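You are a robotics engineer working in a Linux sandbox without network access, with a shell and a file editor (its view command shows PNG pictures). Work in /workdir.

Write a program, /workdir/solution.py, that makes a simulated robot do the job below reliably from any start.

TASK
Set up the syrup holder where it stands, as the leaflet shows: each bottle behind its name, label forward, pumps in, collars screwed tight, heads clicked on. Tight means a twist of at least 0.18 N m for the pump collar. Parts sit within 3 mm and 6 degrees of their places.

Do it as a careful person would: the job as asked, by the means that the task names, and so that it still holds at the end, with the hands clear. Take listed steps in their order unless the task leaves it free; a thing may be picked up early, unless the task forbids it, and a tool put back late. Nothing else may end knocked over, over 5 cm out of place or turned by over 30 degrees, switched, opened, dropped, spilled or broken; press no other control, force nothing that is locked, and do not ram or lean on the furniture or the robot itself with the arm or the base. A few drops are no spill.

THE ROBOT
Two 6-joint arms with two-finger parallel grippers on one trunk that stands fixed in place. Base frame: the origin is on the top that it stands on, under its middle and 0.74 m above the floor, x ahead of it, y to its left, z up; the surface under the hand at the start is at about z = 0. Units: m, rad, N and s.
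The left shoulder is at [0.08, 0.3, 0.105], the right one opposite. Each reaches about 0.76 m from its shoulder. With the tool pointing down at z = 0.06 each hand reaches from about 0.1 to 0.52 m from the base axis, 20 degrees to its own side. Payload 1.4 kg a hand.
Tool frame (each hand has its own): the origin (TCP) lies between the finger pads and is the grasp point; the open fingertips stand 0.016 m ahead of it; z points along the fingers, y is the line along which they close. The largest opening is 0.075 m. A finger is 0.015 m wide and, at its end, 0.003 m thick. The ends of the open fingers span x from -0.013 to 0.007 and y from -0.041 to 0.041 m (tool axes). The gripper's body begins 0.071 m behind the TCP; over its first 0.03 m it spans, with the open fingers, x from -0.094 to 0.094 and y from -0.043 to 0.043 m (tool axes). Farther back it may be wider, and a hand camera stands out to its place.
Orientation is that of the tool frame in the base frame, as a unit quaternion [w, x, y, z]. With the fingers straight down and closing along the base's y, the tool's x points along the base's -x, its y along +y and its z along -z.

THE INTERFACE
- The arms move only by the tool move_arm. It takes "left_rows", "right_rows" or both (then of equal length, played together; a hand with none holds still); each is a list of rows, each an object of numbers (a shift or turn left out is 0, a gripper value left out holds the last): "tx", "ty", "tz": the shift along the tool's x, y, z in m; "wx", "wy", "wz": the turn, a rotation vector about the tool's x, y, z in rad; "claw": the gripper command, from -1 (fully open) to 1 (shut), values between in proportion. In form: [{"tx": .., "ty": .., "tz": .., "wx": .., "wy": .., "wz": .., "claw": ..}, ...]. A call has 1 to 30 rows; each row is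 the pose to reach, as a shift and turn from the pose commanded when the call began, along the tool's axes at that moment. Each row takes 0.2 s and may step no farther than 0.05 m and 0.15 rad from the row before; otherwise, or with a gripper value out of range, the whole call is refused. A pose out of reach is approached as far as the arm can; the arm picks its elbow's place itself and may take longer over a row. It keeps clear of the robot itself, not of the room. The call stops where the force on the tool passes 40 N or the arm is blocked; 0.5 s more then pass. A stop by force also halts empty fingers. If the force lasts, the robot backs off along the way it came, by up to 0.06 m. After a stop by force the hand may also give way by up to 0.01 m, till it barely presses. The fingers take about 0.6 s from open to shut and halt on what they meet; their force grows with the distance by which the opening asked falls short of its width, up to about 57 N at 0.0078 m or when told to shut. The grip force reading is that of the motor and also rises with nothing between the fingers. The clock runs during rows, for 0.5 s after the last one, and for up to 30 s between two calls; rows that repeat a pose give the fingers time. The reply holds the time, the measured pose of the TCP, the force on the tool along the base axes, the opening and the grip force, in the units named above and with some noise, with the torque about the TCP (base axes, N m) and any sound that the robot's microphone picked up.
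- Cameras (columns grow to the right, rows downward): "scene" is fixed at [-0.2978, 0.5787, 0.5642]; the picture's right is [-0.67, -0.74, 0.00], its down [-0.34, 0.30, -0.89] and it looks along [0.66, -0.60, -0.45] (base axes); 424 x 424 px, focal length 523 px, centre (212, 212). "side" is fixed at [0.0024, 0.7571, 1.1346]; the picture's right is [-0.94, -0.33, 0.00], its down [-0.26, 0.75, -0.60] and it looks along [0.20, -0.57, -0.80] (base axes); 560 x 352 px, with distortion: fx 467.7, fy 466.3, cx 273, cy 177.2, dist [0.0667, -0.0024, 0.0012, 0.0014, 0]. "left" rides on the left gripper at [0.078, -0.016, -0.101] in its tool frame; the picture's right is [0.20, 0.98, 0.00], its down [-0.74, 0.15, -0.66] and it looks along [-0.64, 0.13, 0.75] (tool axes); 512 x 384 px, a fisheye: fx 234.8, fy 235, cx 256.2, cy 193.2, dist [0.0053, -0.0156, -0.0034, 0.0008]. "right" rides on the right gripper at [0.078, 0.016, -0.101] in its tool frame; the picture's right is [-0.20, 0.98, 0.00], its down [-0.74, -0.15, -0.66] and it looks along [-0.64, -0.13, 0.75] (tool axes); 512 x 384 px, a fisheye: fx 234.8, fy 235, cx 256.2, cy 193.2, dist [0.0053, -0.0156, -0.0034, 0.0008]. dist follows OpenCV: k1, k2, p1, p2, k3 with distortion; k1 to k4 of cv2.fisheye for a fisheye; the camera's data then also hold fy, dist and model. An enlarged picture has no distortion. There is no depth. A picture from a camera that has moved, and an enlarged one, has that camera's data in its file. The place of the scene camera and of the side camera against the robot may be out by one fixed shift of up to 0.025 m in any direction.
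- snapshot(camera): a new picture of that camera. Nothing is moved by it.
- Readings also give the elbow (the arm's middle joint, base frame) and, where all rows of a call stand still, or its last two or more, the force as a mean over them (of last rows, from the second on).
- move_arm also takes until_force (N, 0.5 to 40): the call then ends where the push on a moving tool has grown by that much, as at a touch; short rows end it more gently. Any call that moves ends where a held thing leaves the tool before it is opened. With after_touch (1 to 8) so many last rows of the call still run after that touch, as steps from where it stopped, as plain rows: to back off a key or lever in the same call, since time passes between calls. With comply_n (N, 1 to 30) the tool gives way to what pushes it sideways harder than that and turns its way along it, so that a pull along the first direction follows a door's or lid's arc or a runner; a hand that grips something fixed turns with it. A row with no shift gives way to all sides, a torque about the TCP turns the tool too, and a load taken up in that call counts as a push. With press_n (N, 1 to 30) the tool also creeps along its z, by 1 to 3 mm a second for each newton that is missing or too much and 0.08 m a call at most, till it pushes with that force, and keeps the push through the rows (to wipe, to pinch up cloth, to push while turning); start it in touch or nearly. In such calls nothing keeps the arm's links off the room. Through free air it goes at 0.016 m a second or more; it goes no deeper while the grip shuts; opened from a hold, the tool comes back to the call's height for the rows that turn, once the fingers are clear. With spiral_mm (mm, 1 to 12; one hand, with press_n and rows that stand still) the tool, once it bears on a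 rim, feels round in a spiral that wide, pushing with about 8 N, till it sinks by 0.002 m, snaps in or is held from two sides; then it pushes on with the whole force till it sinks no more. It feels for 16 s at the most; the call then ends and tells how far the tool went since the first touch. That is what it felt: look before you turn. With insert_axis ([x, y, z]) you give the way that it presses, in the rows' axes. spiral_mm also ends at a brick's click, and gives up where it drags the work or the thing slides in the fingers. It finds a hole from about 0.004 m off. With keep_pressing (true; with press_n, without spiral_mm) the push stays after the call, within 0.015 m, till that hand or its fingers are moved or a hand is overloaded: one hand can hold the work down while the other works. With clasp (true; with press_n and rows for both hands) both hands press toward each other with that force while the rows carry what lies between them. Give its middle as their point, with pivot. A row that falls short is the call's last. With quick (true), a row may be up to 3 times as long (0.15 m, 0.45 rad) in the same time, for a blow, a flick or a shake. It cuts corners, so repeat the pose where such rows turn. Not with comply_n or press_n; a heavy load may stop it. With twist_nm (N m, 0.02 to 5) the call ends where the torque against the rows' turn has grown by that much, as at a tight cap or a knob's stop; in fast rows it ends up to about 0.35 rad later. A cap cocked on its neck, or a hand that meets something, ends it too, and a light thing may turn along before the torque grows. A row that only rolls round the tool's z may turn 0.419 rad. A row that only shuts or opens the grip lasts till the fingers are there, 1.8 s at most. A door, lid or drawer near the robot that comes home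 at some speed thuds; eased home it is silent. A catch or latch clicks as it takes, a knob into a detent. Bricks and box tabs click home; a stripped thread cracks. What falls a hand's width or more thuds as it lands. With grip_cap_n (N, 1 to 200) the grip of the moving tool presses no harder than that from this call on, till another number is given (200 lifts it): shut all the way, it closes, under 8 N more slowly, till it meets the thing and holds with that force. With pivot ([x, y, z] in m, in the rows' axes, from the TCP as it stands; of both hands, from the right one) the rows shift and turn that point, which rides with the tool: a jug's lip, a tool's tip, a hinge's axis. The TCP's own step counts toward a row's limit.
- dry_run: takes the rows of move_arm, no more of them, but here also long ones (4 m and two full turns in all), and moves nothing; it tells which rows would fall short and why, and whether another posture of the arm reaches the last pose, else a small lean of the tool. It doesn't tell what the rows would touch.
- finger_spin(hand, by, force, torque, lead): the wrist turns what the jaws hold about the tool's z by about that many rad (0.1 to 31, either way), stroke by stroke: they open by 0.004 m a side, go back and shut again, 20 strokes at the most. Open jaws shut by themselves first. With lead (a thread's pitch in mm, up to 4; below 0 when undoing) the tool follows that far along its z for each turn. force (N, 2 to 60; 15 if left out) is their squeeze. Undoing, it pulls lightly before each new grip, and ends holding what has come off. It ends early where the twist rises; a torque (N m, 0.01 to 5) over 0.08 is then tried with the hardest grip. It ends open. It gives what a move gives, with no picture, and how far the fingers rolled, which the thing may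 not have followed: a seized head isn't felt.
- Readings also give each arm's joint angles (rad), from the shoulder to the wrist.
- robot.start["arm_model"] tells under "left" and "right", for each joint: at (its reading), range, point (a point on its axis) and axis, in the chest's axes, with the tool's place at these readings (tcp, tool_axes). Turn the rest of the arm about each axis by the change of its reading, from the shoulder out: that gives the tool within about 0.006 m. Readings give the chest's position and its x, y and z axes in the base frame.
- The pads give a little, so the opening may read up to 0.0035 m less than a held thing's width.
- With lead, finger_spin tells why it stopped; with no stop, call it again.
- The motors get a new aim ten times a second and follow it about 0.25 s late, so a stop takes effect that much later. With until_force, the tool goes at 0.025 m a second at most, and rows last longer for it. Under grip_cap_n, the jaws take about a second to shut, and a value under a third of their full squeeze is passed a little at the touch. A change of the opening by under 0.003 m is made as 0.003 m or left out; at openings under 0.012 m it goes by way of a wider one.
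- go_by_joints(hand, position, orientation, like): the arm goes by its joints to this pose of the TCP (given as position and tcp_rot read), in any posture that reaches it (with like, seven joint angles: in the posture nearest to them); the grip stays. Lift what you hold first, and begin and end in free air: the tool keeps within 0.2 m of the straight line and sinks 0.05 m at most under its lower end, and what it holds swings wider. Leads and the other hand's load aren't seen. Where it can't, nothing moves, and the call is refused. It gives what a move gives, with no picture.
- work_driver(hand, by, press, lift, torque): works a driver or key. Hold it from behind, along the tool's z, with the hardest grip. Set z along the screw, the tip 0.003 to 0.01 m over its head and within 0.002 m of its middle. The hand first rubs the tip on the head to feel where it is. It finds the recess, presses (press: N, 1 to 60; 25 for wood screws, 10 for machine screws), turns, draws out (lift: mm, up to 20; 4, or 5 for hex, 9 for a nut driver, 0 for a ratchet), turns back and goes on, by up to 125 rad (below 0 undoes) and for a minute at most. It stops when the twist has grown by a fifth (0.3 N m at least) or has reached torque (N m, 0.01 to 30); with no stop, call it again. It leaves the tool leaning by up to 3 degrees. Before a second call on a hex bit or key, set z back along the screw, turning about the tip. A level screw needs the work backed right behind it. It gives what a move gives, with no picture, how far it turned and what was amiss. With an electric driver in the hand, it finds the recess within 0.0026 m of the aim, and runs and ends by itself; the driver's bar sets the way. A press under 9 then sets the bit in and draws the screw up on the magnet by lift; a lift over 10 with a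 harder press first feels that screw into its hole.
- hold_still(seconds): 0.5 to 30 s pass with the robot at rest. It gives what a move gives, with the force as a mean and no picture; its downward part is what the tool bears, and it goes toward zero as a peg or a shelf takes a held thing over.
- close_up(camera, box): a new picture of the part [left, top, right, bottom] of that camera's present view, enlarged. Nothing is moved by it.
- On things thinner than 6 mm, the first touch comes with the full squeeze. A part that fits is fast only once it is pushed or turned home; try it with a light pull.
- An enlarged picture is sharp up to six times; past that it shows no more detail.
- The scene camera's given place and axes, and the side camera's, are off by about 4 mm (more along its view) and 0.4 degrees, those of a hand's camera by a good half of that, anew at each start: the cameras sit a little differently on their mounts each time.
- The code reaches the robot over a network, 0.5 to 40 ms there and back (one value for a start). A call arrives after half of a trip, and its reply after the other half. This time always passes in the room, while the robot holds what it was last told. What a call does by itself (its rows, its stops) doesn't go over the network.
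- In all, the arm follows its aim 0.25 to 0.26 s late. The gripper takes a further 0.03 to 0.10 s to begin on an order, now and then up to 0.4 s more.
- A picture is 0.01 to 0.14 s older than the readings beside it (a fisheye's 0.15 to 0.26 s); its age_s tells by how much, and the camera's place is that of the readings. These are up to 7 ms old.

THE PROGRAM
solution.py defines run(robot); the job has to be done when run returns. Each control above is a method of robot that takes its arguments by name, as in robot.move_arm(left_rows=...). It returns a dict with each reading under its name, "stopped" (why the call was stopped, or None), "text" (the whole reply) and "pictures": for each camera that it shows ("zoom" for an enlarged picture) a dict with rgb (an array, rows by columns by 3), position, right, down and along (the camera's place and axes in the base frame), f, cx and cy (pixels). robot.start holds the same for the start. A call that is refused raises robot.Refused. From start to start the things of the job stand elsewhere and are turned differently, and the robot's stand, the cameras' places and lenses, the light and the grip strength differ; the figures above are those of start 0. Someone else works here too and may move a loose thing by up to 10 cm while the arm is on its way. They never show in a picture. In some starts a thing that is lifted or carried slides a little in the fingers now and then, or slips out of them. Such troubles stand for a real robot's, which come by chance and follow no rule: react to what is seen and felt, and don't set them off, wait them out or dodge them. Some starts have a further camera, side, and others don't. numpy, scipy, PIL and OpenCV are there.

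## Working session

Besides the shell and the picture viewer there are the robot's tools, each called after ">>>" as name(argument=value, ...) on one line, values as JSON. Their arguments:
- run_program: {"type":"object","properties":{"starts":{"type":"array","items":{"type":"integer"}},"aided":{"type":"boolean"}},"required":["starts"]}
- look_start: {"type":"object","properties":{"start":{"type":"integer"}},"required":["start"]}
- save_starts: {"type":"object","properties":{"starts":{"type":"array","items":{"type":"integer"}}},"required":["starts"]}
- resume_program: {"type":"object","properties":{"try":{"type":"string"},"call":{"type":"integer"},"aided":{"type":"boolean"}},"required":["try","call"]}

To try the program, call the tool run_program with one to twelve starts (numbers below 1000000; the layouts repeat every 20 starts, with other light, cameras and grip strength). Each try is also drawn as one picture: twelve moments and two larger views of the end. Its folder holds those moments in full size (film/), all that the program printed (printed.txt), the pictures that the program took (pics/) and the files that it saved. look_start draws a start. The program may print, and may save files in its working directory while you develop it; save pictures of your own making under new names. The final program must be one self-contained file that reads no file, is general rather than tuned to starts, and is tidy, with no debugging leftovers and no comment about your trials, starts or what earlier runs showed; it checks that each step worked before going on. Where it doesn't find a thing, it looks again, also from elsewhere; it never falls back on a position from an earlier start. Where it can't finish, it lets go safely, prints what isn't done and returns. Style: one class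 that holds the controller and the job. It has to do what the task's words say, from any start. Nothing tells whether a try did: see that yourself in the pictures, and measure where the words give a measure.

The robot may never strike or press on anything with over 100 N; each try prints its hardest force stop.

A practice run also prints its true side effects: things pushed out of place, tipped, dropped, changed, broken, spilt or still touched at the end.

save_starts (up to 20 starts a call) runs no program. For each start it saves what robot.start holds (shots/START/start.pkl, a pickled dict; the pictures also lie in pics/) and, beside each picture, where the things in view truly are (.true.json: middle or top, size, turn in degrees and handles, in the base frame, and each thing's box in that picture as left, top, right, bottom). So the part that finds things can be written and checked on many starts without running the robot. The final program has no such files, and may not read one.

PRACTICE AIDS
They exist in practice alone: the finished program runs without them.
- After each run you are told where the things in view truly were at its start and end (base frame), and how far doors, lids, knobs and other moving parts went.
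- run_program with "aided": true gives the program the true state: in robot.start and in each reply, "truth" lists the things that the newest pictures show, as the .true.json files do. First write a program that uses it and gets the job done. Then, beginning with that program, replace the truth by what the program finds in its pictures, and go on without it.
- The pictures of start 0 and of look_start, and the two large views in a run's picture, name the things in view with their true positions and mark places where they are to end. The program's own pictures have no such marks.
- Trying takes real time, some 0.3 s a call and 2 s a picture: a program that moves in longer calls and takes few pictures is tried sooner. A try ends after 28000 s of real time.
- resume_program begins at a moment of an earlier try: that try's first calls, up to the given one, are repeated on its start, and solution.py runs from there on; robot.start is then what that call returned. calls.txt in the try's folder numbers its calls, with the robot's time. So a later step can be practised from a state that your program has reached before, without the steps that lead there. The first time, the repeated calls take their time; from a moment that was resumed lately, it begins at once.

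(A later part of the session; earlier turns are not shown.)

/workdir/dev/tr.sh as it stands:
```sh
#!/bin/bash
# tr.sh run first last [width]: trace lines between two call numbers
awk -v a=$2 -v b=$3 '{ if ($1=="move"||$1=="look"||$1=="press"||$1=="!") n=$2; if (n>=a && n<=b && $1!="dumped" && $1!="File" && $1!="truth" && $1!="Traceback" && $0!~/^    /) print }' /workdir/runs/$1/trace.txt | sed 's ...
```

>>> run_program(starts=[143,146,147,149,150,151,152,156,157,158], aided=true)

```text
start 143: the program ran to its end; ended at 853 s after 429 calls; force stops 0; side effects: none; picture: runs/030_start143/film.png
truly, at the start (base frame, m): vanilla syrup bottle middle [0.42, 0.102, 0.073], turned -90.0 degrees; syrup pump middle [0.425, -0.062, 0.094], turned -90.0 degrees; caramel syrup bottle middle [0.437, 0.007, 0.073], turned -69.0 degrees; syrup pump middle [0.425, -0.127, 0.094], turned -90.0 degrees; mint syrup bottle middle [0.438, 0.21, 0.073], turned -99.0 degrees; syrup pump middle [0.425, -0.192, 0.094], turned -90.0 degrees; pump collar middle [0.223, 0.185, 0.017], turned 90.0 degrees; pump head middle [0.22, -0.186, 0.019], turned 0.0 degrees; pump collar middle [0.291, 0.185, 0.017], turned 90.0 degrees; pump head middle [0.282, -0.186, 0.019], turned 0.0 degrees; pump collar middle [0.353, 0.185, 0.017], turned 90.0 degrees; pump head middle [0.344, -0.186, 0.019], turned 0.0 degrees; syrup leaflet middle [0.566, -0.487, 0.133], turned -95.0 degrees; small drying board middle [0.335, 0.0, 0.067], turned -90.0 degrees; syrup holder middle [0.265, 0.0, 0.025], turned -90.0 degrees; yellow bar cloth middle [0.321, 0.699, 0.023], its own corners [[0.331, 0.802, 0.012], [0.331, 0.694, 0.005], [0.335, 0.575, 0.038], [0.234, 0.734,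 0.005]], 33% lying open
truly, at the end (base frame, m): vanilla syrup bottle middle [0.42, 0.102, 0.073], turned -90.0 degrees; syrup pump middle [0.425, -0.062, 0.094], turned -90.0 degrees; caramel syrup bottle middle [0.425, 0.027, 0.073], turned -78.0 degrees; syrup pump middle [0.425, -0.127, 0.094], turned -90.0 degrees; mint syrup bottle middle [0.468, 0.325, 0.026], turned 169.0 degrees; syrup pump middle [0.425, -0.192, 0.094], turned -90.0 degrees; pump collar middle [0.223, 0.185, 0.017], turned 90.0 degrees; pump head middle [0.22, -0.186, 0.019], turned 0.0 degrees; pump collar middle [0.291, 0.185, 0.017], turned 90.0 degrees; pump head middle [0.282, -0.186, 0.019], turned 0.0 degrees; pump collar middle [0.353, 0.185, 0.017], turned 90.0 degrees; pump head middle [0.344, -0.186, 0.019], turned 0.0 degrees; small drying board middle [0.335, 0.0, 0.067], turned -90.0 degrees; syrup holder middle [0.265, 0.0, 0.025], turned -90.0 degrees
end calls 429 min 40 75:the mint does not sit where it was put. 120:something has been moved. 165:something has been moved. 209:something has been moved. GAVE UP put_bottle 264:the right hand found no free way. 327:the caramel is not where it was. 374:the caramel is not where it was. 427:the left hand found no free way. GAVE UP put_bottle 427:the left hand cannot reach so far. 427:the left hand cannot reach so far.

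start 146: the program ran to its end; ended at 1323 s after 777 calls; force stops 0; side effects: none; picture: runs/030_start146/film.png
truly, at the start (base frame, m): vanilla syrup bottle middle [0.42, 0.102, 0.073], turned -90.0 degrees; syrup pump middle [0.425, -0.062, 0.094], turned -90.0 degrees; caramel syrup bottle middle [0.401, 0.015, 0.073], turned 139.0 degrees; syrup pump middle [0.425, -0.127, 0.094], turned -90.0 degrees; mint syrup bottle middle [0.42, 0.19, 0.073], turned -90.0 degrees; syrup pump middle [0.425, -0.192, 0.094], turned -90.0 degrees; pump collar middle [0.223, 0.185, 0.017], turned 90.0 degrees; pump head middle [0.22, -0.186, 0.019], turned 0.0 degrees; pump collar middle [0.291, 0.185, 0.017], turned 90.0 degrees; pump head middle [0.282, -0.186, 0.019], turned 0.0 degrees; pump collar middle [0.353, 0.185, 0.017], turned 90.0 degrees; pump head middle [0.351, -0.168, 0.019], turned -25.0 degrees; syrup leaflet middle [0.581, -0.456, 0.133], turned -90.0 degrees; small drying board middle [0.335, 0.0, 0.067], turned -90.0 degrees; syrup holder middle [0.265, 0.0, 0.025], turned -90.0 degrees; yellow bar cloth middle [0.321, 0.699, 0.023], its own corners [[0.331, 0.802, 0.012], [0.331, 0.694, 0.005], [0.335, 0.575, 0.038], [0.234, 0.734, 0.005]], 33% lying open
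truly, at the end (base frame, m): vanilla syrup bottle middle [0.266, 0.075, 0.081], turned -93.0 degrees; syrup pump middle [0.265, -0.076, 0.106], turned -99.0 degrees; caramel syrup bottle middle [0.266, 0.0, 0.081], turned -92.0 degrees; syrup pump middle [0.266, -0.001, 0.106], turned -102.0 degrees; mint syrup bottle middle [0.265, -0.075, 0.081], turned -91.0 degrees; syrup pump middle [0.266, 0.075, 0.106], turned -34.0 degrees; pump collar middle [0.265, -0.075, 0.143], turned 146.0 degrees; pump head middle [0.25, 0.075, 0.186], turned -90.0 degrees; pump collar middle [0.266, 0.0, 0.143], turned 109.0 degrees; pump head middle [0.25, 0.0, 0.186], turned -92.0 degrees; pump collar middle [0.266, 0.075, 0.143], turned 80.0 degrees; pump head middle [0.25, -0.075, 0.186], turned -91.0 degrees; syrup leaflet middle [0.581, -0.456, 0.133], turned -90.0 degrees; syrup holder middle [0.265, 0.0, 0.025], turned -90.0 degrees; small drying board middle [0.335, 0.0, 0.067], turned -90.0 degrees; yellow bar cloth middle [0.321, 0.699, 0.023], its own corners [[0.331, 0.802, 0.012], [0.331, 0.694, 0.005], [0.335, 0.575, 0.038], [0.234, 0.734, 0.005]], 33% lying open
end calls 777 min 55

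start 147: the program ran to its end; ended at 1091 s after 641 calls; force stops 0; side effects: none; picture: runs/030_start147/film.png
truly, at the start (base frame, m): vanilla syrup bottle middle [0.42, 0.102, 0.073], turned -90.0 degrees; syrup pump middle [0.425, -0.062, 0.094], turned -90.0 degrees; caramel syrup bottle middle [0.42, 0.014, 0.073], turned -90.0 degrees; syrup pump middle [0.425, -0.127, 0.094], turned -90.0 degrees; mint syrup bottle middle [0.42, 0.19, 0.073], turned -90.0 degrees; syrup pump middle [0.425, -0.192, 0.094], turned -90.0 degrees; pump collar middle [0.214, 0.165, 0.017], turned -154.0 degrees; pump head middle [0.22, -0.186, 0.019], turned 0.0 degrees; pump collar middle [0.291, 0.185, 0.017], turned 90.0 degrees; pump head middle [0.282, -0.186, 0.019], turned 0.0 degrees; pump collar middle [0.353, 0.185, 0.017], turned 90.0 degrees; pump head middle [0.344, -0.186, 0.019], turned 0.0 degrees; syrup leaflet middle [0.566, -0.457, 0.133], turned -91.0 degrees; small drying board middle [0.335, 0.0, 0.067], turned -90.0 degrees; syrup holder middle [0.265, 0.0, 0.025], turned -90.0 degrees; yellow bar cloth middle [0.321, 0.699, 0.023], its own corners [[0.331, 0.802, 0.012], [0.331, 0.694, 0.005], [0.335, 0.575, 0.038], [0.234, 0.734, 0.005]], 33% lying open
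truly, at the end (base frame, m): vanilla syrup bottle middle [0.265, 0.075, 0.081], turned -93.0 degrees; syrup pump middle [0.266, -0.074, 0.106], turned -84.0 degrees; caramel syrup bottle middle [0.265, 0.0, 0.081], turned -92.0 degrees; syrup pump middle [0.265, 0.001, 0.106], turned -79.0 degrees; mint syrup bottle middle [0.265, -0.075, 0.081], turned -93.0 degrees; syrup pump middle [0.265, 0.075, 0.106], turned -93.0 degrees; pump collar middle [0.265, -0.075, 0.143], turned 126.0 degrees; pump head middle [0.249, 0.075, 0.186], turned -92.0 degrees; pump collar middle [0.265, 0.0, 0.143], turned 27.0 degrees; pump head middle [0.25, 0.001, 0.186], turned -91.0 degrees; pump collar middle [0.265, 0.075, 0.143], turned 68.0 degrees; pump head middle [0.251, -0.074, 0.186], turned -93.0 degrees; syrup leaflet middle [0.566, -0.457, 0.133], turned -91.0 degrees; syrup holder middle [0.265, 0.0, 0.025], turned -90.0 degrees; small drying board middle [0.335, 0.0, 0.067], turned -90.0 degrees; yellow bar cloth middle [0.321, 0.699, 0.023], its own corners [[0.331, 0.802, 0.012], [0.331, 0.694, 0.005], [0.335, 0.575, 0.038], [0.234, 0.734, 0.005]], 33% lying open
end calls 641 min 47

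start 149: the program ran to its end; ended at 307 s after 152 calls; force stops 0; side effects: none; picture: runs/030_start149/film.png
truly, at the start (base frame, m): vanilla syrup bottle middle [0.37, 0.152, 0.073], turned -90.0 degrees; syrup pump middle [0.375, -0.012, 0.094], turned -90.0 degrees; caramel syrup bottle middle [0.37, 0.064, 0.073], turned -90.0 degrees; syrup pump middle [0.375, -0.077, 0.094], turned -90.0 degrees; mint syrup bottle middle [0.381, 0.245, 0.073], turned 115.0 degrees; syrup pump middle [0.375, -0.142, 0.094], turned -90.0 degrees; pump collar middle [0.173, 0.235, 0.017], turned 90.0 degrees; pump head middle [0.162, -0.109, 0.019], turned 175.0 degrees; pump collar middle [0.241, 0.235, 0.017], turned 90.0 degrees; pump head middle [0.232, -0.136, 0.019], turned 0.0 degrees; pump collar middle [0.303, 0.235, 0.017], turned 90.0 degrees; pump head middle [0.315, -0.118, 0.019], turned 178.0 degrees; syrup leaflet middle [0.519, -0.426, 0.133], turned -91.0 degrees; syrup holder middle [0.215, 0.05, 0.025], turned -90.0 degrees; small drying board middle [0.285, 0.05, 0.067], turned -90.0 degrees; teal t-shirt middle [0.256, -0.687, 0.037], its own corners (two of the hem, then the upper outer ends) [[0.24, -0.705, 0.005], [0.249, -0.654, 0.006], [0.22, -0.599, 0.005], [0.306, -0.732, 0.005]], the middle of its top edge [0.253, -0.659, 0.068], 18% lying open
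truly, at the end (base frame, m): vanilla syrup bottle middle [0.37, 0.152, 0.073], turned -90.0 degrees; syrup pump middle [0.375, -0.012, 0.094], turned -90.0 degrees; caramel syrup bottle middle [0.37, 0.064, 0.073], turned -90.0 degrees; syrup pump middle [0.375, -0.077, 0.094], turned -90.0 degrees; mint syrup bottle middle [0.215, -0.022, 0.107], turned -139.0 degrees; syrup pump middle [0.375, -0.142, 0.094], turned -90.0 degrees; pump collar middle [0.173, 0.235, 0.017], turned 90.0 degrees; pump head middle [0.162, -0.109, 0.019], turned 175.0 degrees; pump collar middle [0.241, 0.235, 0.017], turned 90.0 degrees; pump head middle [0.232, -0.136, 0.019], turned 0.0 degrees; pump collar middle [0.303, 0.235, 0.017], turned 90.0 degrees; pump head middle [0.315, -0.118, 0.019], turned 178.0 degrees; syrup holder middle [0.215, 0.05, 0.025], turned -90.0 degrees; small drying board middle [0.285, 0.05, 0.067], turned -90.0 degrees; syrup leaflet middle [0.519, -0.426, 0.133], turned -91.0 degrees
end calls 152 min 22 82:the left hand was stopped: stopped in row 6 (left hand): the held thin 149:the left hand cannot reach so far. 150:the left hand found no free way. 150:the left hand found no free way. GAVE UP put_bottle 150:the left hand found no free way. 150:the left hand found no free way. 150:the left hand found no free way. 150:the left hand found no free way. GAVE UP put_bottle 150:the left hand found no free way. 150:the left hand found no free way.

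start 150: the program ran to its end; ended at 1100 s after 626 calls; force stops 0; side effects: none; picture: runs/030_start150/film.png
truly, at the start (base frame, m): vanilla syrup bottle middle [0.434, 0.135, 0.073], turned 165.0 degrees; syrup pump middle [0.425, -0.012, 0.094], turned -90.0 degrees; caramel syrup bottle middle [0.42, 0.064, 0.073], turned -90.0 degrees; syrup pump middle [0.425, -0.077, 0.094], turned -90.0 degrees; mint syrup bottle middle [0.42, 0.24, 0.073], turned -90.0 degrees; syrup pump middle [0.425, -0.142, 0.094], turned -90.0 degrees; pump collar middle [0.223, 0.235, 0.017], turned 90.0 degrees; pump head middle [0.226, -0.117, 0.019], turned -154.0 degrees; pump collar middle [0.291, 0.235, 0.017], turned 90.0 degrees; pump head middle [0.282, -0.136, 0.019], turned 0.0 degrees; pump collar middle [0.353, 0.235, 0.017], turned 90.0 degrees; pump head middle [0.344, -0.136, 0.019], turned 0.0 degrees; syrup leaflet middle [0.563, -0.441, 0.133], turned -90.0 degrees; small drying board middle [0.335, 0.05, 0.067], turned -90.0 degrees; syrup holder middle [0.265, 0.05, 0.025], turned -90.0 degrees; teal t-shirt middle [0.306, -0.687, 0.037], its own corners (two of the hem, then the upper outer ends) [[0.29, -0.705, 0.005], [0.299, -0.654, 0.006], [0.27, -0.599, 0.005], [0.356, -0.732, 0.005]], the middle of its top edge [0.303, -0.659, 0.068], 18% lying open
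truly, at the end (base frame, m): vanilla syrup bottle middle [0.266, 0.125, 0.081], turned -92.0 degrees; syrup pump middle [0.265, 0.124, 0.106], turned -120.0 degrees; caramel syrup bottle middle [0.266, 0.05, 0.081], turned -92.0 degrees; syrup pump middle [0.266, -0.025, 0.106], turned -63.0 degrees; mint syrup bottle middle [0.265, -0.025, 0.081], turned -92.0 degrees; syrup pump middle [0.266, 0.05, 0.106], turned -42.0 degrees; pump collar middle [0.265, -0.025, 0.143], turned 110.0 degrees; pump head middle [0.25, 0.05, 0.186], turned -91.0 degrees; pump collar middle [0.266, 0.05, 0.143], turned 116.0 degrees; pump head middle [0.25, 0.124, 0.186], turned -91.0 degrees; pump collar middle [0.266, 0.125, 0.143], turned 81.0 degrees; pump head middle [0.25, -0.025, 0.186], turned -90.0 degrees; syrup leaflet middle [0.563, -0.441, 0.133], turned -90.0 degrees; syrup holder middle [0.265, 0.05, 0.025], turned -90.0 degrees; teal t-shirt middle [0.306, -0.687, 0.037], its own corners (two of the hem, then the upper outer ends) [[0.29, -0.705, 0.005], [0.299, -0.654, 0.006], [0.27, -0.599, 0.005], [0.356, -0.732, 0.005]], the middle of its top edge [0.303, -0.659, 0.068], 18% lying open; laundry basket middle [0.195, -0.68, 0.03], turned -90.0 degrees
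end calls 626 min 48

start 151: the program ran to its end; ended at 1106 s after 665 calls; force stops 0; side effects: none; picture: runs/030_start151/film.png
truly, at the start (base frame, m): vanilla syrup bottle middle [0.42, 0.102, 0.073], turned -90.0 degrees; syrup pump middle [0.425, -0.062, 0.094], turned -90.0 degrees; caramel syrup bottle middle [0.42, 0.014, 0.073], turned -90.0 degrees; syrup pump middle [0.425, -0.127, 0.094], turned -90.0 degrees; mint syrup bottle middle [0.42, 0.19, 0.073], turned -90.0 degrees; syrup pump middle [0.425, -0.192, 0.094], turned -90.0 degrees; pump collar middle [0.205, 0.175, 0.017], turned 137.0 degrees; pump head middle [0.22, -0.186, 0.019], turned 0.0 degrees; pump collar middle [0.291, 0.185, 0.017], turned 90.0 degrees; pump head middle [0.282, -0.186, 0.019], turned 0.0 degrees; pump collar middle [0.354, 0.174, 0.017], turned -124.0 degrees; pump head middle [0.344, -0.186, 0.019], turned 0.0 degrees; syrup leaflet middle [0.571, -0.482, 0.133], turned -92.0 degrees; small drying board middle [0.335, 0.0, 0.067], turned -90.0 degrees; syrup holder middle [0.265, 0.0, 0.025], turned -90.0 degrees; yellow bar cloth middle [0.321, 0.699, 0.023], its own corners [[0.331, 0.802, 0.012], [0.331, 0.694, 0.005], [0.335, 0.575, 0.038], [0.234, 0.734, 0.005]], 33% lying open
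truly, at the end (base frame, m): vanilla syrup bottle middle [0.266, 0.075, 0.081], turned -90.0 degrees; syrup pump middle [0.266, -0.076, 0.106], turned -82.0 degrees; caramel syrup bottle middle [0.266, 0.0, 0.081], turned -92.0 degrees; syrup pump middle [0.265, 0.075, 0.106], turned -37.0 degrees; mint syrup bottle middle [0.265, -0.075, 0.081], turned -92.0 degrees; syrup pump middle [0.266, 0.001, 0.106], turned -40.0 degrees; pump collar middle [0.265, -0.075, 0.143], turned 46.0 degrees; pump head middle [0.25, 0.075, 0.186], turned -91.0 degrees; pump collar middle [0.266, 0.0, 0.143], turned 91.0 degrees; pump head middle [0.25, 0.001, 0.186], turned -92.0 degrees; pump collar middle [0.266, 0.075, 0.143], turned -135.0 degrees; pump head middle [0.25, -0.075, 0.186], turned -93.0 degrees; syrup leaflet middle [0.571, -0.482, 0.133], turned -92.0 degrees; syrup holder middle [0.265, 0.0, 0.025], turned -90.0 degrees; small drying board middle [0.335, 0.0, 0.067], turned -90.0 degrees; yellow bar cloth middle [0.321, 0.699, 0.023], its own corners [[0.331, 0.802, 0.012], [0.331, 0.694, 0.005], [0.335, 0.575, 0.038], [0.234, 0.734, 0.005]], 33% lying open
end calls 665 min 47

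start 152: the program ran to its end; ended at 1049 s after 614 calls; force stops 0; side effects: none; picture: runs/030_start152/film.png
truly, at the start (base frame, m): vanilla syrup bottle middle [0.42, 0.102, 0.073], turned -90.0 degrees; syrup pump middle [0.425, -0.062, 0.094], turned -90.0 degrees; caramel syrup bottle middle [0.42, 0.014, 0.073], turned -90.0 degrees; syrup pump middle [0.425, -0.127, 0.094], turned -90.0 degrees; mint syrup bottle middle [0.42, 0.19, 0.073], turned -90.0 degrees; syrup pump middle [0.425, -0.192, 0.094], turned -90.0 degrees; pump collar middle [0.223, 0.185, 0.017], turned 90.0 degrees; pump head middle [0.22, -0.186, 0.019], turned 0.0 degrees; pump collar middle [0.291, 0.185, 0.017], turned 90.0 degrees; pump head middle [0.282, -0.186, 0.019], turned 0.0 degrees; pump collar middle [0.349, 0.205, 0.017], turned -119.0 degrees; pump head middle [0.344, -0.186, 0.019], turned 0.0 degrees; syrup leaflet middle [0.593, -0.48, 0.133], turned -92.0 degrees; small drying board middle [0.335, 0.0, 0.067], turned -90.0 degrees; syrup holder middle [0.265, 0.0, 0.025], turned -90.0 degrees; yellow bar cloth middle [0.321, 0.699, 0.023], its own corners [[0.331, 0.802, 0.012], [0.331, 0.694, 0.005], [0.335, 0.575, 0.038], [0.234, 0.734, 0.005]], 33% lying open
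truly, at the end (base frame, m): vanilla syrup bottle middle [0.266, 0.075, 0.081], turned -92.0 degrees; syrup pump middle [0.265, -0.075, 0.106], turned -65.0 degrees; caramel syrup bottle middle [0.265, 0.0, 0.081], turned -92.0 degrees; syrup pump middle [0.266, 0.001, 0.106], turned -50.0 degrees; mint syrup bottle middle [0.265, -0.075, 0.081], turned -93.0 degrees; syrup pump middle [0.266, 0.075, 0.106], turned -105.0 degrees; pump collar middle [0.265, -0.075, 0.143], turned 138.0 degrees; pump head middle [0.25, 0.075, 0.186], turned -89.0 degrees; pump collar middle [0.265, 0.0, 0.143], turned 38.0 degrees; pump head middle [0.25, 0.001, 0.186], turned -91.0 degrees; pump collar middle [0.266, 0.075, 0.143], turned -140.0 degrees; pump head middle [0.25, -0.074, 0.186], turned -93.0 degrees; syrup leaflet middle [0.593, -0.48, 0.133], turned -92.0 degrees; syrup holder middle [0.265, 0.0, 0.025], turned -90.0 degrees; small drying board middle [0.335, 0.0, 0.067], turned -90.0 degrees; yellow bar cloth middle [0.321, 0.699, 0.023], its own corners [[0.331, 0.802, 0.012], [0.331, 0.694, 0.005], [0.335, 0.575, 0.038], [0.234, 0.734, 0.005]], 33% lying open
end calls 614 min 46

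start 156: the program ran to its end; ended at 1090 s after 646 calls; force stops 0; side effects: none; picture: runs/030_start156/film.png
truly, at the start (base frame, m): vanilla syrup bottle middle [0.427, 0.108, 0.073], turned -81.0 degrees; syrup pump middle [0.425, -0.062, 0.094], turned -90.0 degrees; caramel syrup bottle middle [0.42, 0.014, 0.073], turned -90.0 degrees; syrup pump middle [0.425, -0.127, 0.094], turned -90.0 degrees; mint syrup bottle middle [0.436, 0.202, 0.073], turned -96.0 degrees; syrup pump middle [0.425, -0.192, 0.094], turned -90.0 degrees; pump collar middle [0.223, 0.185, 0.017], turned 90.0 degrees; pump head middle [0.22, -0.186, 0.019], turned 0.0 degrees; pump collar middle [0.294, 0.203, 0.017], turned -147.0 degrees; pump head middle [0.282, -0.186, 0.019], turned 0.0 degrees; pump collar middle [0.353, 0.185, 0.017], turned 90.0 degrees; pump head middle [0.344, -0.186, 0.019], turned 0.0 degrees; syrup leaflet middle [0.564, -0.478, 0.133], turned -93.0 degrees; small drying board middle [0.335, 0.0, 0.067], turned -90.0 degrees; syrup holder middle [0.265, 0.0, 0.025], turned -90.0 degrees; yellow bar cloth middle [0.321, 0.699, 0.023], its own corners [[0.331, 0.802, 0.012], [0.331, 0.694, 0.005], [0.335, 0.575, 0.038], [0.234, 0.734, 0.005]], 33% lying open
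truly, at the end (base frame, m): vanilla syrup bottle middle [0.265, 0.075, 0.081], turned -92.0 degrees; syrup pump middle [0.266, -0.075, 0.106], turned -63.0 degrees; caramel syrup bottle middle [0.265, 0.0, 0.081], turned -92.0 degrees; syrup pump middle [0.265, 0.0, 0.106], turned -64.0 degrees; mint syrup bottle middle [0.265, -0.075, 0.081], turned -92.0 degrees; syrup pump middle [0.265, 0.074, 0.106], turned -103.0 degrees; pump collar middle [0.265, -0.075, 0.143], turned 141.0 degrees; pump head middle [0.25, 0.074, 0.186], turned -90.0 degrees; pump collar middle [0.265, 0.0, 0.143], turned -145.0 degrees; pump head middle [0.249, 0.001, 0.186], turned -91.0 degrees; pump collar middle [0.265, 0.075, 0.143], turned 70.0 degrees; pump head middle [0.251, -0.075, 0.186], turned -91.0 degrees; syrup leaflet middle [0.564, -0.478, 0.133], turned -93.0 degrees; syrup holder middle [0.265, 0.0, 0.025], turned -90.0 degrees; small drying board middle [0.335, 0.0, 0.067], turned -90.0 degrees; yellow bar cloth middle [0.321, 0.699, 0.023], its own corners [[0.331, 0.802, 0.012], [0.331, 0.694, 0.005], [0.335, 0.575, 0.038], [0.234, 0.734, 0.005]], 33% lying open
end calls 646 min 47

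start 157: the program ran to its end; ended at 1368 s after 856 calls; force stops 0; side effects: none; picture: runs/030_start157/film.png
truly, at the start (base frame, m): vanilla syrup bottle middle [0.42, 0.102, 0.073], turned -90.0 degrees; syrup pump middle [0.425, -0.062, 0.094], turned -90.0 degrees; caramel syrup bottle middle [0.434, 0.022, 0.073], turned 160.0 degrees; syrup pump middle [0.425, -0.127, 0.094], turned -90.0 degrees; mint syrup bottle middle [0.42, 0.19, 0.073], turned -90.0 degrees; syrup pump middle [0.425, -0.192, 0.094], turned -90.0 degrees; pump collar middle [0.212, 0.17, 0.017], turned 71.0 degrees; pump head middle [0.202, -0.17, 0.019], turned -17.0 degrees; pump collar middle [0.291, 0.185, 0.017], turned 90.0 degrees; pump head middle [0.282, -0.186, 0.019], turned 0.0 degrees; pump collar middle [0.353, 0.185, 0.017], turned 90.0 degrees; pump head middle [0.344, -0.186, 0.019], turned 0.0 degrees; syrup leaflet middle [0.554, -0.47, 0.133], turned -88.0 degrees; small drying board middle [0.335, 0.0, 0.067], turned -90.0 degrees; syrup holder middle [0.265, 0.0, 0.025], turned -90.0 degrees; yellow bar cloth middle [0.321, 0.699, 0.023], its own corners [[0.331, 0.802, 0.012], [0.331, 0.694, 0.005], [0.335, 0.575, 0.038], [0.234, 0.734, 0.005]], 33% lying open
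truly, at the end (base frame, m): vanilla syrup bottle middle [0.266, 0.075, 0.081], turned -92.0 degrees; syrup pump middle [0.266, -0.075, 0.106], turned -103.0 degrees; caramel syrup bottle middle [0.266, 0.0, 0.081], turned -92.0 degrees; syrup pump middle [0.266, 0.0, 0.106], turned -103.0 degrees; mint syrup bottle middle [0.266, -0.076, 0.081], turned -91.0 degrees; syrup pump middle [0.266, 0.075, 0.106], turned -71.0 degrees; pump collar middle [0.266, -0.076, 0.143], turned 0.0 degrees; pump head middle [0.251, 0.075, 0.186], turned -91.0 degrees; pump collar middle [0.266, 0.0, 0.143], turned 90.0 degrees; pump head middle [0.25, -0.001, 0.185], turned -89.0 degrees; pump collar middle [0.266, 0.075, 0.143], turned 83.0 degrees; pump head middle [0.251, -0.075, 0.186], turned -91.0 degrees; syrup leaflet middle [0.554, -0.47, 0.133], turned -88.0 degrees; yellow bar cloth middle [0.321, 0.699, 0.023], its own corners [[0.331, 0.802, 0.012], [0.331, 0.694, 0.005], [0.335, 0.575, 0.038], [0.234, 0.734, 0.005]], 33% lying open; syrup holder middle [0.265, 0.0, 0.025], turned -90.0 degrees; small drying board middle [0.335, 0.0, 0.067], turned -90.0 degrees
end calls 856 min 54 746:the right hand found no free way. 801:the right hand found no free way.

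start 158: the program ran to its end; ended at 1121 s after 660 calls; force stops 0; side effects: none; picture: runs/030_start158/film.png
truly, at the start (base frame, m): vanilla syrup bottle middle [0.42, 0.102, 0.073], turned -90.0 degrees; syrup pump middle [0.425, -0.062, 0.094], turned -90.0 degrees; caramel syrup bottle middle [0.42, 0.014, 0.073], turned -90.0 degrees; syrup pump middle [0.425, -0.127, 0.094], turned -90.0 degrees; mint syrup bottle middle [0.42, 0.19, 0.073], turned -90.0 degrees; syrup pump middle [0.425, -0.192, 0.094], turned -90.0 degrees; pump collar middle [0.223, 0.185, 0.017], turned 90.0 degrees; pump head middle [0.22, -0.186, 0.019], turned 0.0 degrees; pump collar middle [0.291, 0.185, 0.017], turned 90.0 degrees; pump head middle [0.282, -0.186, 0.019], turned 0.0 degrees; pump collar middle [0.353, 0.185, 0.017], turned 90.0 degrees; pump head middle [0.344, -0.186, 0.019], turned 0.0 degrees; syrup leaflet middle [0.589, -0.482, 0.133], turned -91.0 degrees; small drying board middle [0.335, 0.0, 0.067], turned -90.0 degrees; syrup holder middle [0.265, 0.0, 0.025], turned -90.0 degrees; yellow bar cloth middle [0.321, 0.699, 0.023], its own corners [[0.331, 0.802, 0.012], [0.331, 0.694, 0.005], [0.335, 0.575, 0.038], [0.234, 0.734, 0.005]], 33% lying open
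truly, at the end (base frame, m): vanilla syrup bottle middle [0.266, 0.075, 0.081], turned -92.0 degrees; syrup pump middle [0.265, -0.074, 0.106], turned -89.0 degrees; caramel syrup bottle middle [0.265, 0.0, 0.081], turned -93.0 degrees; syrup pump middle [0.265, 0.001, 0.106], turned -104.0 degrees; mint syrup bottle middle [0.265, -0.075, 0.081], turned -92.0 degrees; syrup pump middle [0.265, 0.075, 0.106], turned -93.0 degrees; pump collar middle [0.265, -0.075, 0.143], turned 139.0 degrees; pump head middle [0.25, 0.076, 0.186], turned -92.0 degrees; pump collar middle [0.265, 0.0, 0.143], turned 101.0 degrees; pump head middle [0.25, 0.001, 0.186], turned -91.0 degrees; pump collar middle [0.266, 0.075, 0.143], turned 63.0 degrees; pump head middle [0.25, -0.073, 0.186], turned -92.0 degrees; syrup leaflet middle [0.589, -0.482, 0.133], turned -91.0 degrees; small drying board middle [0.335, 0.0, 0.067], turned -90.0 degrees; syrup holder middle [0.265, 0.0, 0.025], turned -90.0 degrees; yellow bar cloth middle [0.321, 0.699, 0.023], its own corners [[0.331, 0.802, 0.012], [0.331, 0.694, 0.005], [0.335, 0.575, 0.038], [0.234, 0.734, 0.005]], 33% lying open
end calls 660 min 48
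```

```bash
cd /workdir/dev; ./tr.sh 030_start143 42 78 170; echo ======; ./tr.sh 030_start149 42 90 170
```

```text
 look 42 r Z ok pum 167:0.23 car 61:0.10
 err boa(-1 36 0°) pum(-1 38) pum(2 -25) pum(0 -29) van(6 5 -90°) car(-7 35 10°) min(1 3 91°) col(1 4) col(0 6) col(2 4) hea(-6 20 7°) hea(21 36 1°) hea(2 -3 -0°)
#### put_bottle y=-75 call 42 t=107
 take mint (446.4 227.3 7.5 | 0.0 -0.1 173.0) left 43/34 -59/34 to (446.4 227.3 7.8 | 0.0 0.0 70.7)
 move 43 l by [224.3 -20.8 -50.5] 88° off [-0.9 -1.5 0.6] [-0.3 -0.4 -0.6] F [-2.0 1.0 -1.] w 43.1
 move 44 r by [ 92.4 204.3 -34.0 ] 36° off [-8.2 5.2 1.3] [-0.0 -1.4 -0.1] F [ 1.0 -0.0 0.] w 75.0
 look 45 l W ok boa 16:0.19 min 125:0.61
 look 46 l Z ok min 125:0.70
 move 47 l by [ 0.6 14.7 -14.5] 2° off [-0.0 0.1 -1.6] [0.2 0.4 0.3] F [ 6.0 -6.0 3.] w 43.1
 look 48 l Z ok min 125:0.65
 move 49 l by [ 0.7 4.2 -4.7] 1° off [-0.5 -0.2 0.2] [-0.3 -0.3 0.2] F [ 1.0 -1.0 1.] w 43.1
 look 50 l Z ok min 124:0.67
 move 51 l by [ 6.5 6.2 -13.1] 1° off [-0.3 -0.9 1.7] [ 0.1 -0.4 -0.0 ] F [0.0 0.0 1.] w 43.1
 look 52 l Z ok min 124:0.68
 move 54 l by [ 0.0 0.0 49.5] 0° off [ -5.4 1.1 -11.0 ] [ 0.5 2.9 -0.1] F [-2.0 1.0 -4.] w 26.0
 look 55 l Z ok min 123:0.74 held(433.0 226.4 48.0 | 3.7 -0.2 172.8)
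 move 56 l by [ 7.8 19.5 5.6] 102° off [-0.9 3.6 -0.3] [ 1.0 -0.1 0.1] F [-2.0 -1.0 -5.] w 26.0
 look 57 l W ok pum 53:0.26 pum 47:0.43 car 88:0.31 min 123:0.63 hea 58:0.45 hea 18:0.00 held(442.9 227.0 51.0 | 3.7 -1.7 70.8)
 look 58 l Z ok pum 29:0.21 car 88:0.27 min 123:0.70 held(442.6 226.6 51.4 | 4.1 -1.3 70.4)
 move 59 l by [-10.7 7.7 -31.8] 4° off [-1.7 0.7 -6.1] [-0.1 0.5 0.3] F [ 2.0 0.0 -3.] w 26.0
 look 60 l Z ok min 124:0.78 held(435.2 235.5 14.7 | 1.4 -1.0 71.9)
 look 61 r Z BAD min 108:0.69 held(427.6 212.5 10.4 | 4.3 10.7 70.4)
 off [-23.0 6.5 2.5]
 move 62 l by [ 3.6 -6.2 13.1] 12° off [-0.7 -1.6 0.9] [-0.6 -0.3 -0.0 ] F [ 2.0 0.0 -4.] w 26.0
 look 63 l Z ok min 122:0.25 held(440.4 231.5 21.8 | -0.5 0.7 69.7)
 look 64 r Z ok fin 26:0.42 min 108:0.53 held(431.9 210.2 20.2 | 3.1 10.5 63.4)
 off [-24.6 1.4 12.2]
 move 65 l by [ 1.7 -4.1 2.2] 13° off [-2.2 -1.3 0.4] [-0.7 -0.1 -0.7] F [-2.0 1.0 -4.] w 26.0
 look 66 l Z ok min 107:0.17 held(439.5 231.0 21.3 | -0.4 0.0 69.1)
 look 67 r Z ok min 109:0.28 held(438.4 231.6 22.4 | -0.8 0.2 69.1)
 off [-1.6 2.4 14.5]
 move 68 l by [ 4.8 -0.0 -19.1] 2° off [1.3 0.2 0.4] [ 0.3 -0.2 0.2] F [ 0.0 -0.0 -2.] w 26.0
 look 69 l Z ok min 107:0.15 held(442.3 232.9 4.1 | -0.3 -0.4 70.9)
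 look 70 r Z ok min 106:0.22 held(442.3 233.1 4.6 | -0.5 -0.5 70.7)
 off [ 1.5 -0.7 -3.3]
 move 72 l by [-18.0 4.3 35.5] 0° off [1.4 0.6 3.0 ] [-0.1 -0.7 0.1] F [ 1.0 1.0 -1.] w 43.1
 look 73 l Z ok min 113:0.14
 DISTURBED 73
 look 74 r Z ok min 105:0.03
 look 75 l Z ok 
Trouble: the mint does not sit where it was put.
RuntimeError: the mint does not sit where it was put
 RECOVER call 75
 move 76 l by [-209.2 -18.3 41.0 ] 20° off [-0.9 1.5 0.8] [ 0.1 -0.1 -0.3] F [ 1.0 -1.0 2.] w 75.0
 look 77 l W ok pum 92:0.24 pum 167:0.23 pum 141:0.28 hea 24:0.38 hea 38:0.13
 move 78 l by [135.1 28.1 1.1] 3° off [ 0.4 -2.0 0.1] [ 0.5 -0.7 -0.2] F [-5.0 1.0 -4.] w 75.0
======
 look 42 r Z ok 
 err boa(0 0 0°) pum(1 -0) pum(1 -1) pum(1 -1) van(-0 1 0°) car(0 -0 -87°) min(1 1 -90°) col(0 1) col(0 1) col(0 2) hea(0 -1 1°) hea(1 0 -0°) hea(1 -0 -0°)
#### put_bottle y=-75 call 42 t=78
 take mint (375.4 241.6 7.5 | -0.1 -0.2 -155.2) left 34/26 -49/26 to (375.4 241.6 7.6 | 0.0 0.1 120.2)
 move 43 l by [145.3 12.4 -51.6] 79° off [-0.5 -0.4 -0.2] [-0.6 -0.2 -0.5] F [-2.0 -0.0 -1.] w 42.8
 move 44 r by [ 7.3 218.3 -55.9] 32° off [-0.5 2.0 1.3] [0.3 0.3 0.1] F [ 2.0 -1.0 2.] w 75.1
 look 45 l W ok min 124:0.76
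 look 46 l Z ok min 125:0.82
 move 47 l by [ 8.0 6.9 -20.6] 0° off [0.7 0.5 2.1] [ 0.2 -0.3 0.2] F [-0.0 -1.0 2.] w 42.8
 look 48 l Z ok min 124:0.81
 move 49 l by [-4.3 -0.6 -5.6] 1° off [ 0.6 0.1 -1.1] [0.1 0.2 0.2] F [ 2.0 -1.0 1.] w 42.8
 look 50 l Z ok min 124:0.82
 move 51 l by [ 4.5 3.2 -12.5] 0° off [-0.8 -0.6 0.6] [ 0.1 -0.1 -0.2] F [-0.0 -0.0 0.] w 42.8
 look 52 l Z ok min 119:0.83
 move 54 l by [ 0.0 0.0 49.5] 0° off [-4.0 1.1 -9.3] [ 0.5 2.2 -0.1] F [-2.0 0.0 -4.] w 26.9
 look 55 l Z ok min 115:0.72 held(359.3 244.8 46.8 | 3.6 -2.3 -153.0)
 move 56 l by [10.8 12.4 6.9] 87° off [-1.7 0.8 2.0 ] [ 0.7 -0.0 -0.1] F [-2.0 -1.0 -4.] w 26.9
 look 57 l W ok min 115:0.77 held(374.9 245.2 56.5 | 0.1 -0.6 120.2)
 look 58 l Z ok min 116:0.82 held(374.8 243.8 56.5 | -0.0 0.0 119.8)
 move 59 l by [ 0.7 -1.9 -36.9] 0° off [ 0.5 -0.9 -1.1] [-0.2 0.1 0.1] F [ 2.0 0.0 -2.] w 26.9
 look 60 l Z ok min 117:0.76 held(375.5 240.8 20.2 | 0.7 -0.2 119.7)
 look 61 r Z BAD fin 20:0.00 min 101:0.78 held(366.2 234.7 17.4 | 5.6 3.0 117.4)
 off [-1.6 11.9 9.7]
 move 62 l by [-3.8 0.1 2.9] 7° off [-2.1 -0.5 -1.5] [0.1 0.7 0.2] F [ 2.0 -1.0 -2.] w 26.9
 look 63 l Z ok min 117:0.71 held(376.9 244.1 21.0 | -1.2 -2.3 119.2)
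 look 64 r Z ok min 102:0.49 held(377.5 244.4 21.0 | -1.6 -2.2 119.4)
 off [ 1.2 -2.9 13.2]
 move 65 l by [ 1.6 2.5 -17.9] 3° off [-0.1 -0.3 6.0 ] [-0.0 -1.2 0.2] F [-1.0 -0.0 1.] w 26.9
 look 66 l Z ok min 118:0.81 held(377.9 242.7 9.3 | -1.3 -0.6 120.4)
 look 67 r Z ok min 98:0.63 held(378.0 242.6 9.2 | -1.5 -0.4 120.6)
 off [-0.8 -2.5 1.4]
 move 69 l by [-13.4 13.0 35.4] 0° off [ 2.3 -0.2 -0.3] [-0.5 -0.2 -0.2] F [ 0.0 -0.0 -1.] w 43.9
 look 70 l Z ok min 125:0.63
 take mint (379.1 242.2 8.0 | 0.2 0.1 123.0) left 33/26 -50/26 to (379.1 242.2 7.8 | 0.0 0.0 40.1)
 move 71 l by [ -1.3 -30.6 -3.1] 83° off [ 2.8 -0.9 0.7] [-0.3 -0.4 -0.2] F [2.0 0.0 2.] w 43.9
 move 72 r by [21.3 3.4 35.4] 26° off [-1.5 -1.1 2.4] [0.2 0.4 0.3] F [ 0.0 -4.0 -4.] w 75.1
 look 73 l W ok min 113:0.89
 look 74 l Z ok min 113:0.90
 move 75 l by [ 7.3 8.7 -23.3] 0° off [0.1 1.8 1.3] [ 0.0 -0.6 0.5] F [-1.0 -0.0 1.] w 43.9
 look 76 l Z ok min 113:0.88
 move 77 l by [ 5.6 1.7 -14.7] 1° off [0.7 0.1 0.7] [-0.1 0.2 -0.0 ] F [0.0 0.0 1.] w 43.9
 look 78 l Z ok min 109:0.82
 move 80 l by [ 0.0 0.0 49.5] 0° off [-5.8 0.8 -7.8] [ 0.2 2.1 -0.0 ] F [-1.0 -0.0 -4.] w 26.2
 look 81 l Z ok min 105:0.78 held(367.5 244.3 49.2 | 2.3 -0.6 121.8)
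 ! 82 move_arm stopped in row 6 (left hand): the held thing left the tool; the commanded pose is now the measured one ['stopped in row 6 (left hand): the held thing left 
 move 82 l by [7.5 6.7 4.6] 82° off [-0.1 -3.2 5.3] [ 0.2 -1.6 48.9] F [ 0.0 -0.0 -1.] w 0.0
Trouble: the left hand was stopped: stopped in row 6 (left hand): the held thing left the tool; the commanded pose is now the measured one.
RuntimeError: the left hand was stopped: stopped in row 6 (left hand): the held thing left the tool; the commanded pose is now the measured one
 RECOVER call 82
 move 83 l by [-161.4 0.8 43.3] 49° off [-2.2 1.0 -0.2] [ 0.2 -0.2 0.0 ] F [ 2.0 -1.0 2.] w 74.5
 look 84 l W ok 
 move 85 l by [129.7 16.3 0.9] 9° off [ 1.0 -0.9 -1.6] [-0.3 -0.1 0.0 ] F [-2.0 -1.0 -2.] w 74.5
 look 86 l W ok 
 move 87 r by [ 11.6 -61.6 52.6] 68° off [ 0.9 -1.0 -2.3] [-0.1 -0.1 -0.1] F [-1.0 1.0 -1.] w 75.1
 move 88 l by [-111.2 -138.8 12.5] 34° off [1.7 1.1 0.4] [ 0.2 -0.1 -0.2] F [ 1.0 -1.0 2.] w 74.5
 look 89 l W ok 
 move 90 l by [-28.4 123.0 -9.7] 25° off [ 0.1 -0.6 -0.8] [-0.3 -0.5 0.1] F [0.0 0.0 1.] w 74.5
```

```bash
cd /workdir/dev; ./tr.sh 030_start149 116 152 170;  echo ======; ./tr.sh 030_start143 0 42 200 | grep -v " move"
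```

```text
 move 116 r by [-127.4 173.3 20.8] 40° off [-0.4 0.7 2.7] [ 0.3 -0.4 0.4] F [2.0 3.0 6.] w 75.1
 look 117 r W ok min 112:0.71
 look 118 r Z ok boa 16:0.44 pum 38:0.16 min 112:0.63
 look 119 r Z ok min 112:0.63
 move 120 r by [ -5.7 -142.8 -23.2] 21° off [-2.1 -0.7 -1.1] [ 0.4 -0.2 -0.1] F [0.0 1.0 1.] w 75.1
 look 121 r W ok min 102:0.70
 look 122 r Z ok min 23:0.26
 look 123 r Z ok min 102:0.65
 take mint (362.0 243.3 9.8 | -0.3 0.2 104.1) left 13/26 -89/26 to (201.0 -27.6 17.0 | -0.1 0.2 0.2)
 move 124 l by [152.4 23.4 -67.6] 66° off [-2.6 -0.0 0.3] [ 0.2 0.5 -0.6] F [-1.0 0.0 -1.] w 43.5
 move 125 r by [ 47.3 24.4 -60.0 ] 54° off [-0.4 -2.3 0.5] [0.1 0.1 0.1] F [-0.0 0.0 1.] w 75.1
 look 126 l W ok min 113:0.73
 look 127 l Z ok min 125:0.83
 move 128 l by [ 14.0 7.5 -22.6] 1° off [ 2.2 -0.4 0.3] [-0.2 -0.3 -0.1] F [ 0.0 -0.0 1.] w 43.5
 look 129 l Z ok min 113:0.81
 move 130 l by [ 4.5 2.7 -14.1] 0° off [0.6 0.7 0.1] [-0.1 0.0 0.4] F [-1.0 0.0 1.] w 43.5
 look 131 l Z ok min 108:0.79
 move 133 l by [ 0.0 0.0 49.5] 0° off [-6.0 2.0 -9.2] [0.2 2.5 0.2] F [-1.0 -1.0 -5.] w 26.2
 look 134 l Z ok min 105:0.88 held(351.6 249.4 50.2 | 2.2 -0.5 102.1)
 move 135 l by [-149.8 -268.5 12.7] 102° off [ 1.6 7.0 -4.9] [ 1.5 -1.1 0.2] F [-1.0 2.0 -5.] w 26.2
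 look 136 l W ok min 105:0.71 held(206.0 -17.1 56.5 | -1.3 -1.8 0.6)
 look 137 l Z ok min 105:0.82 held(205.4 -15.6 57.0 | -1.0 -2.2 0.4)
 move 138 l by [-2.2 -6.8 -6.1] 3° off [ 1.0 -0.6 -1.1] [ 0.7 -0.1 -0.1] F [ 1.0 -3.0 -2.] w 26.2
 look 139 l Z ok min 105:0.82 held(201.8 -27.7 51.2 | -0.2 -0.4 0.2)
 look 140 r Z ok fin 47:0.00 fin 38:0.39 hol 47:0.34 min 98:0.48 col 32:0.44 held(203.3 -28.0 52.1 | -0.3 0.0 0.7)
 off [ 1.4 0.9 35.2]
 move 141 l by [-0.9 -0.8 -1.2] 1° off [0.2 0.3 0.1] [-0.2 0.0 0.3] F [ 0.0 -1.0 -3.] w 26.2
 look 142 l Z ok min 105:0.79 held(202.8 -28.7 51.0 | -0.2 0.2 0.4)
 look 143 r Z ok fin 49:0.04 fin 40:0.40 boa 24:0.42 hol 48:0.31 min 125:0.72 col 32:0.44 held(209.8 -47.1 48.6 | -1.4 10.5 -6.6)
 off [ 7.9 -18.2 31.5]
 move 144 l by [-4.6 -6.6 4.6] 13° off [ 0.5 -2.3 3.4] [-1.0 -0.5 -0.4] F [-1.0 3.0 -6.] w 26.2
 look 145 l Z ok min 116:0.65 held(193.5 -16.8 58.9 | 4.3 -8.8 3.9)
 look 146 r Z ok fin 40:0.07 fin 33:0.21 boa 21:0.43 hol 39:0.23 min 117:0.71 held(209.7 -54.1 52.8 | -1.7 9.9 -3.5)
 off [ 7.8 -25.1 35.7]
 move 147 l by [-3.8 1.2 0.2] 11° off [ 0.7 -4.1 1.5] [-1.6 -0.6 -0.2] F [-2.0 1.0 -3.] w 26.2
 look 148 l Z ok min 112:0.54 held(189.6 -28.6 54.8 | 5.8 -4.6 8.2)
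 look 149 r Z ok fin 35:0.03 hol 49:0.35 min 110:0.65 held(206.0 -51.8 51.4 | -1.1 9.9 -1.1)
 off [ 4.2 -22.5 34.5]
Trouble: the left hand cannot reach so far.
RuntimeError: the left hand cannot reach so far
 RECOVER call 149
 move 150 r by [ 89.1 -31.6 30.7] 39° off [ 0.8 -0.4 1.3] [ 0.4 -0.7 -0.1] F [1.0 0.0 1.] w 75.1
Trouble: the left hand found no free way.
RuntimeError: the left hand found no free way
 RECOVER call 150
Trouble: the left hand found no free way.
RuntimeError: the left hand found no free way
 err boa(0 2 1°) pum(1 2) pum(2 2) pum(3 2) van(-0 3 3°) car(1 1 -0°) min(13 -29 -11°) col(-3 2) col(-3 1) col(-1 3) hea(2 1 0°) hea(3 1 0°) hea(2 0 1°)
#### put_bottle y=0 call 150 t=275
 RECOVER call 150
Trouble: the left hand found no free way.
RuntimeError: the left hand found no free way
 RECOVER call 150
Trouble: the left hand found no free way.
RuntimeError: the left hand found no free way
 RECOVER call 150
Trouble: the left hand found no free way.
RuntimeError: the left hand found no free way
 RECOVER call 150
Trouble: the left hand found no free way.
RuntimeError: the left hand found no free way
 err boa(0 2 1°) pum(1 2) pum(2 2) pum(3 2) van(-0 3 3°) car(1 1 -0°) min(13 -29 -11°) col(-3 2) col(-3 1) col(-1 3) hea(2 1 0°) hea(3 1 0°) hea(2 0 1°)
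#### put_bottle y=75 call 150 t=275
 RECOVER call 150
Trouble: the left hand found no free way.
RuntimeError: the left hand found no free way
 RECOVER call 150
Trouble: the left hand found no free way.
RuntimeError: the left hand found no free way
 RECOVER call 150
Trouble: the left hand found no free way.
RuntimeError: the left hand found no free way
 RECOVER call 150
Trouble: the left hand found no free way.
RuntimeError: the left hand found no free way
 err boa(0 2 1°) pum(1 2) pum(2 2) pum(3 2) van(-0 3 3°) car(1 1 -0°) min(13 -29 -11°) col(-3 2) col(-3 1) col(-1 3) hea(2 1 0°) hea(3 1 0°) hea(2 0 1°)
Not done at the holder's left place: bottle behind its name, pump in, collar on, collar tight, head clicked on.
Not done at the holder's middle place: bottle behind its name, pump in, collar on, collar tight, head clicked on.
Not done at the holder's right place: bottle behind its name, pump in, collar on, collar tight, head clicked on.
#### finish y=0 call 150 t=275
 RECOVER call 150
Trouble: the left hand found no free way.
RuntimeError: the left hand found no free way
 RECOVER call 150
Trouble: the left hand found no free way.
RuntimeError: the left hand found no free way
 RECOVER call 150
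Trouble: the left hand found no free way.
RuntimeError: the left hand found no free way
 RECOVER call 150
Trouble: the left hand found no free way.
RuntimeError: the left hand found no free way
 err boa(0 2 1°) pum(1 2) pum(2 2) pum(3 2) van(-0 3 3°) car(1 1 -0°) min(13 -29 -11°) col(-3 2) col(-3 1) col(-1 3) hea(2 1 0°) hea(3 1 0°) hea(2 0 1°)
 ! 151 move_arm stopped in row 3 (left hand): the force on the tool changed by as much as was asked; the commanded pose now lies on the row's line, as far along as the to
 move 151 l by [ 0.0 0.0 -51.3] 0° off [ 0.9 -1.6 43.5] [ 0.7 0.4 -0.0 ] F [ 1.0 -1.0 -2.] w 26.2
calls 152 real time 1341, in calls 411
======
#### begin y=0 call 0 t=0
 look 4 l W ok 
 look 6 l W ok 
 look 8 l W ok 
 look 10 l W ok 
 look 12 r W ok 
 look 14 r W ok 
 look 16 r W ok 
 look 18 r W ok 
 look 20 l W ok pum 18:0.28
 look 21 l Z ok 
 look 22 l Z ok hol 15:0.20 pum 22:0.23
 look 24 l W ok boa 59:0.41 pum 169:0.22 pum 75:0.25 pum 89:0.30 hea 51:0.00 hea 65:0.03
 DISTURBED 24
 look 25 l Z BAD pum 125:0.25 pum 72:0.22 pum 91:0.16 hea 49:0.00
 look 26 l Z ok boa 16:0.19
 look 28 l W ok pum 137:0.28 pum 167:0.18 pum 143:0.22 hea 38:0.05
 look 29 l Z ok pum 26:0.04 pum 22:0.05 hea 40:0.00
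 look 30 l Z ok 
 look 32 r W ok boa 83:0.41 pum 162:0.15 pum 164:0.31 pum 133:0.17 hea 63:0.10 hea 53:0.13
 look 33 r Z ok hea 53:0.04
 look 34 r Z ok pum 162:0.15 pum 93:0.12
 look 36 r W ok boa 63:0.27 pum 167:0.18 pum 167:0.12 pum 104:0.12 van 125:0.27 min 114:0.33 hea 68:0.07 hea 65:0.03
 look 37 r Z ok boa 44:0.43 pum 119:0.31 pum 94:0.15
 look 38 r Z ok pum 98:0.03 car 57:0.44
 look 40 r W ok pum 166:0.24 pum 166:0.08 pum 165:0.08 car 60:0.32 hea 67:0.06 hea 56:0.00
 look 41 r Z ok car 21:0.05 hea 42:0.00
 look 42 r Z ok pum 167:0.23 car 61:0.10
 err boa(-1 36 0°) pum(-1 38) pum(2 -25) pum(0 -29) van(6 5 -90°) car(-7 35 10°) min(1 3 91°) col(1 4) col(0 6) col(2 4) hea(-6 20 7°) hea(21 36 1°) hea(2 -3 -0°)
#### put_bottle y=-75 call 42 t=107
 take mint (446.4 227.3 7.5 | 0.0 -0.1 173.0) left 43/34 -59/34 to (446.4 227.3 7.8 | 0.0 0.0 70.7)
```

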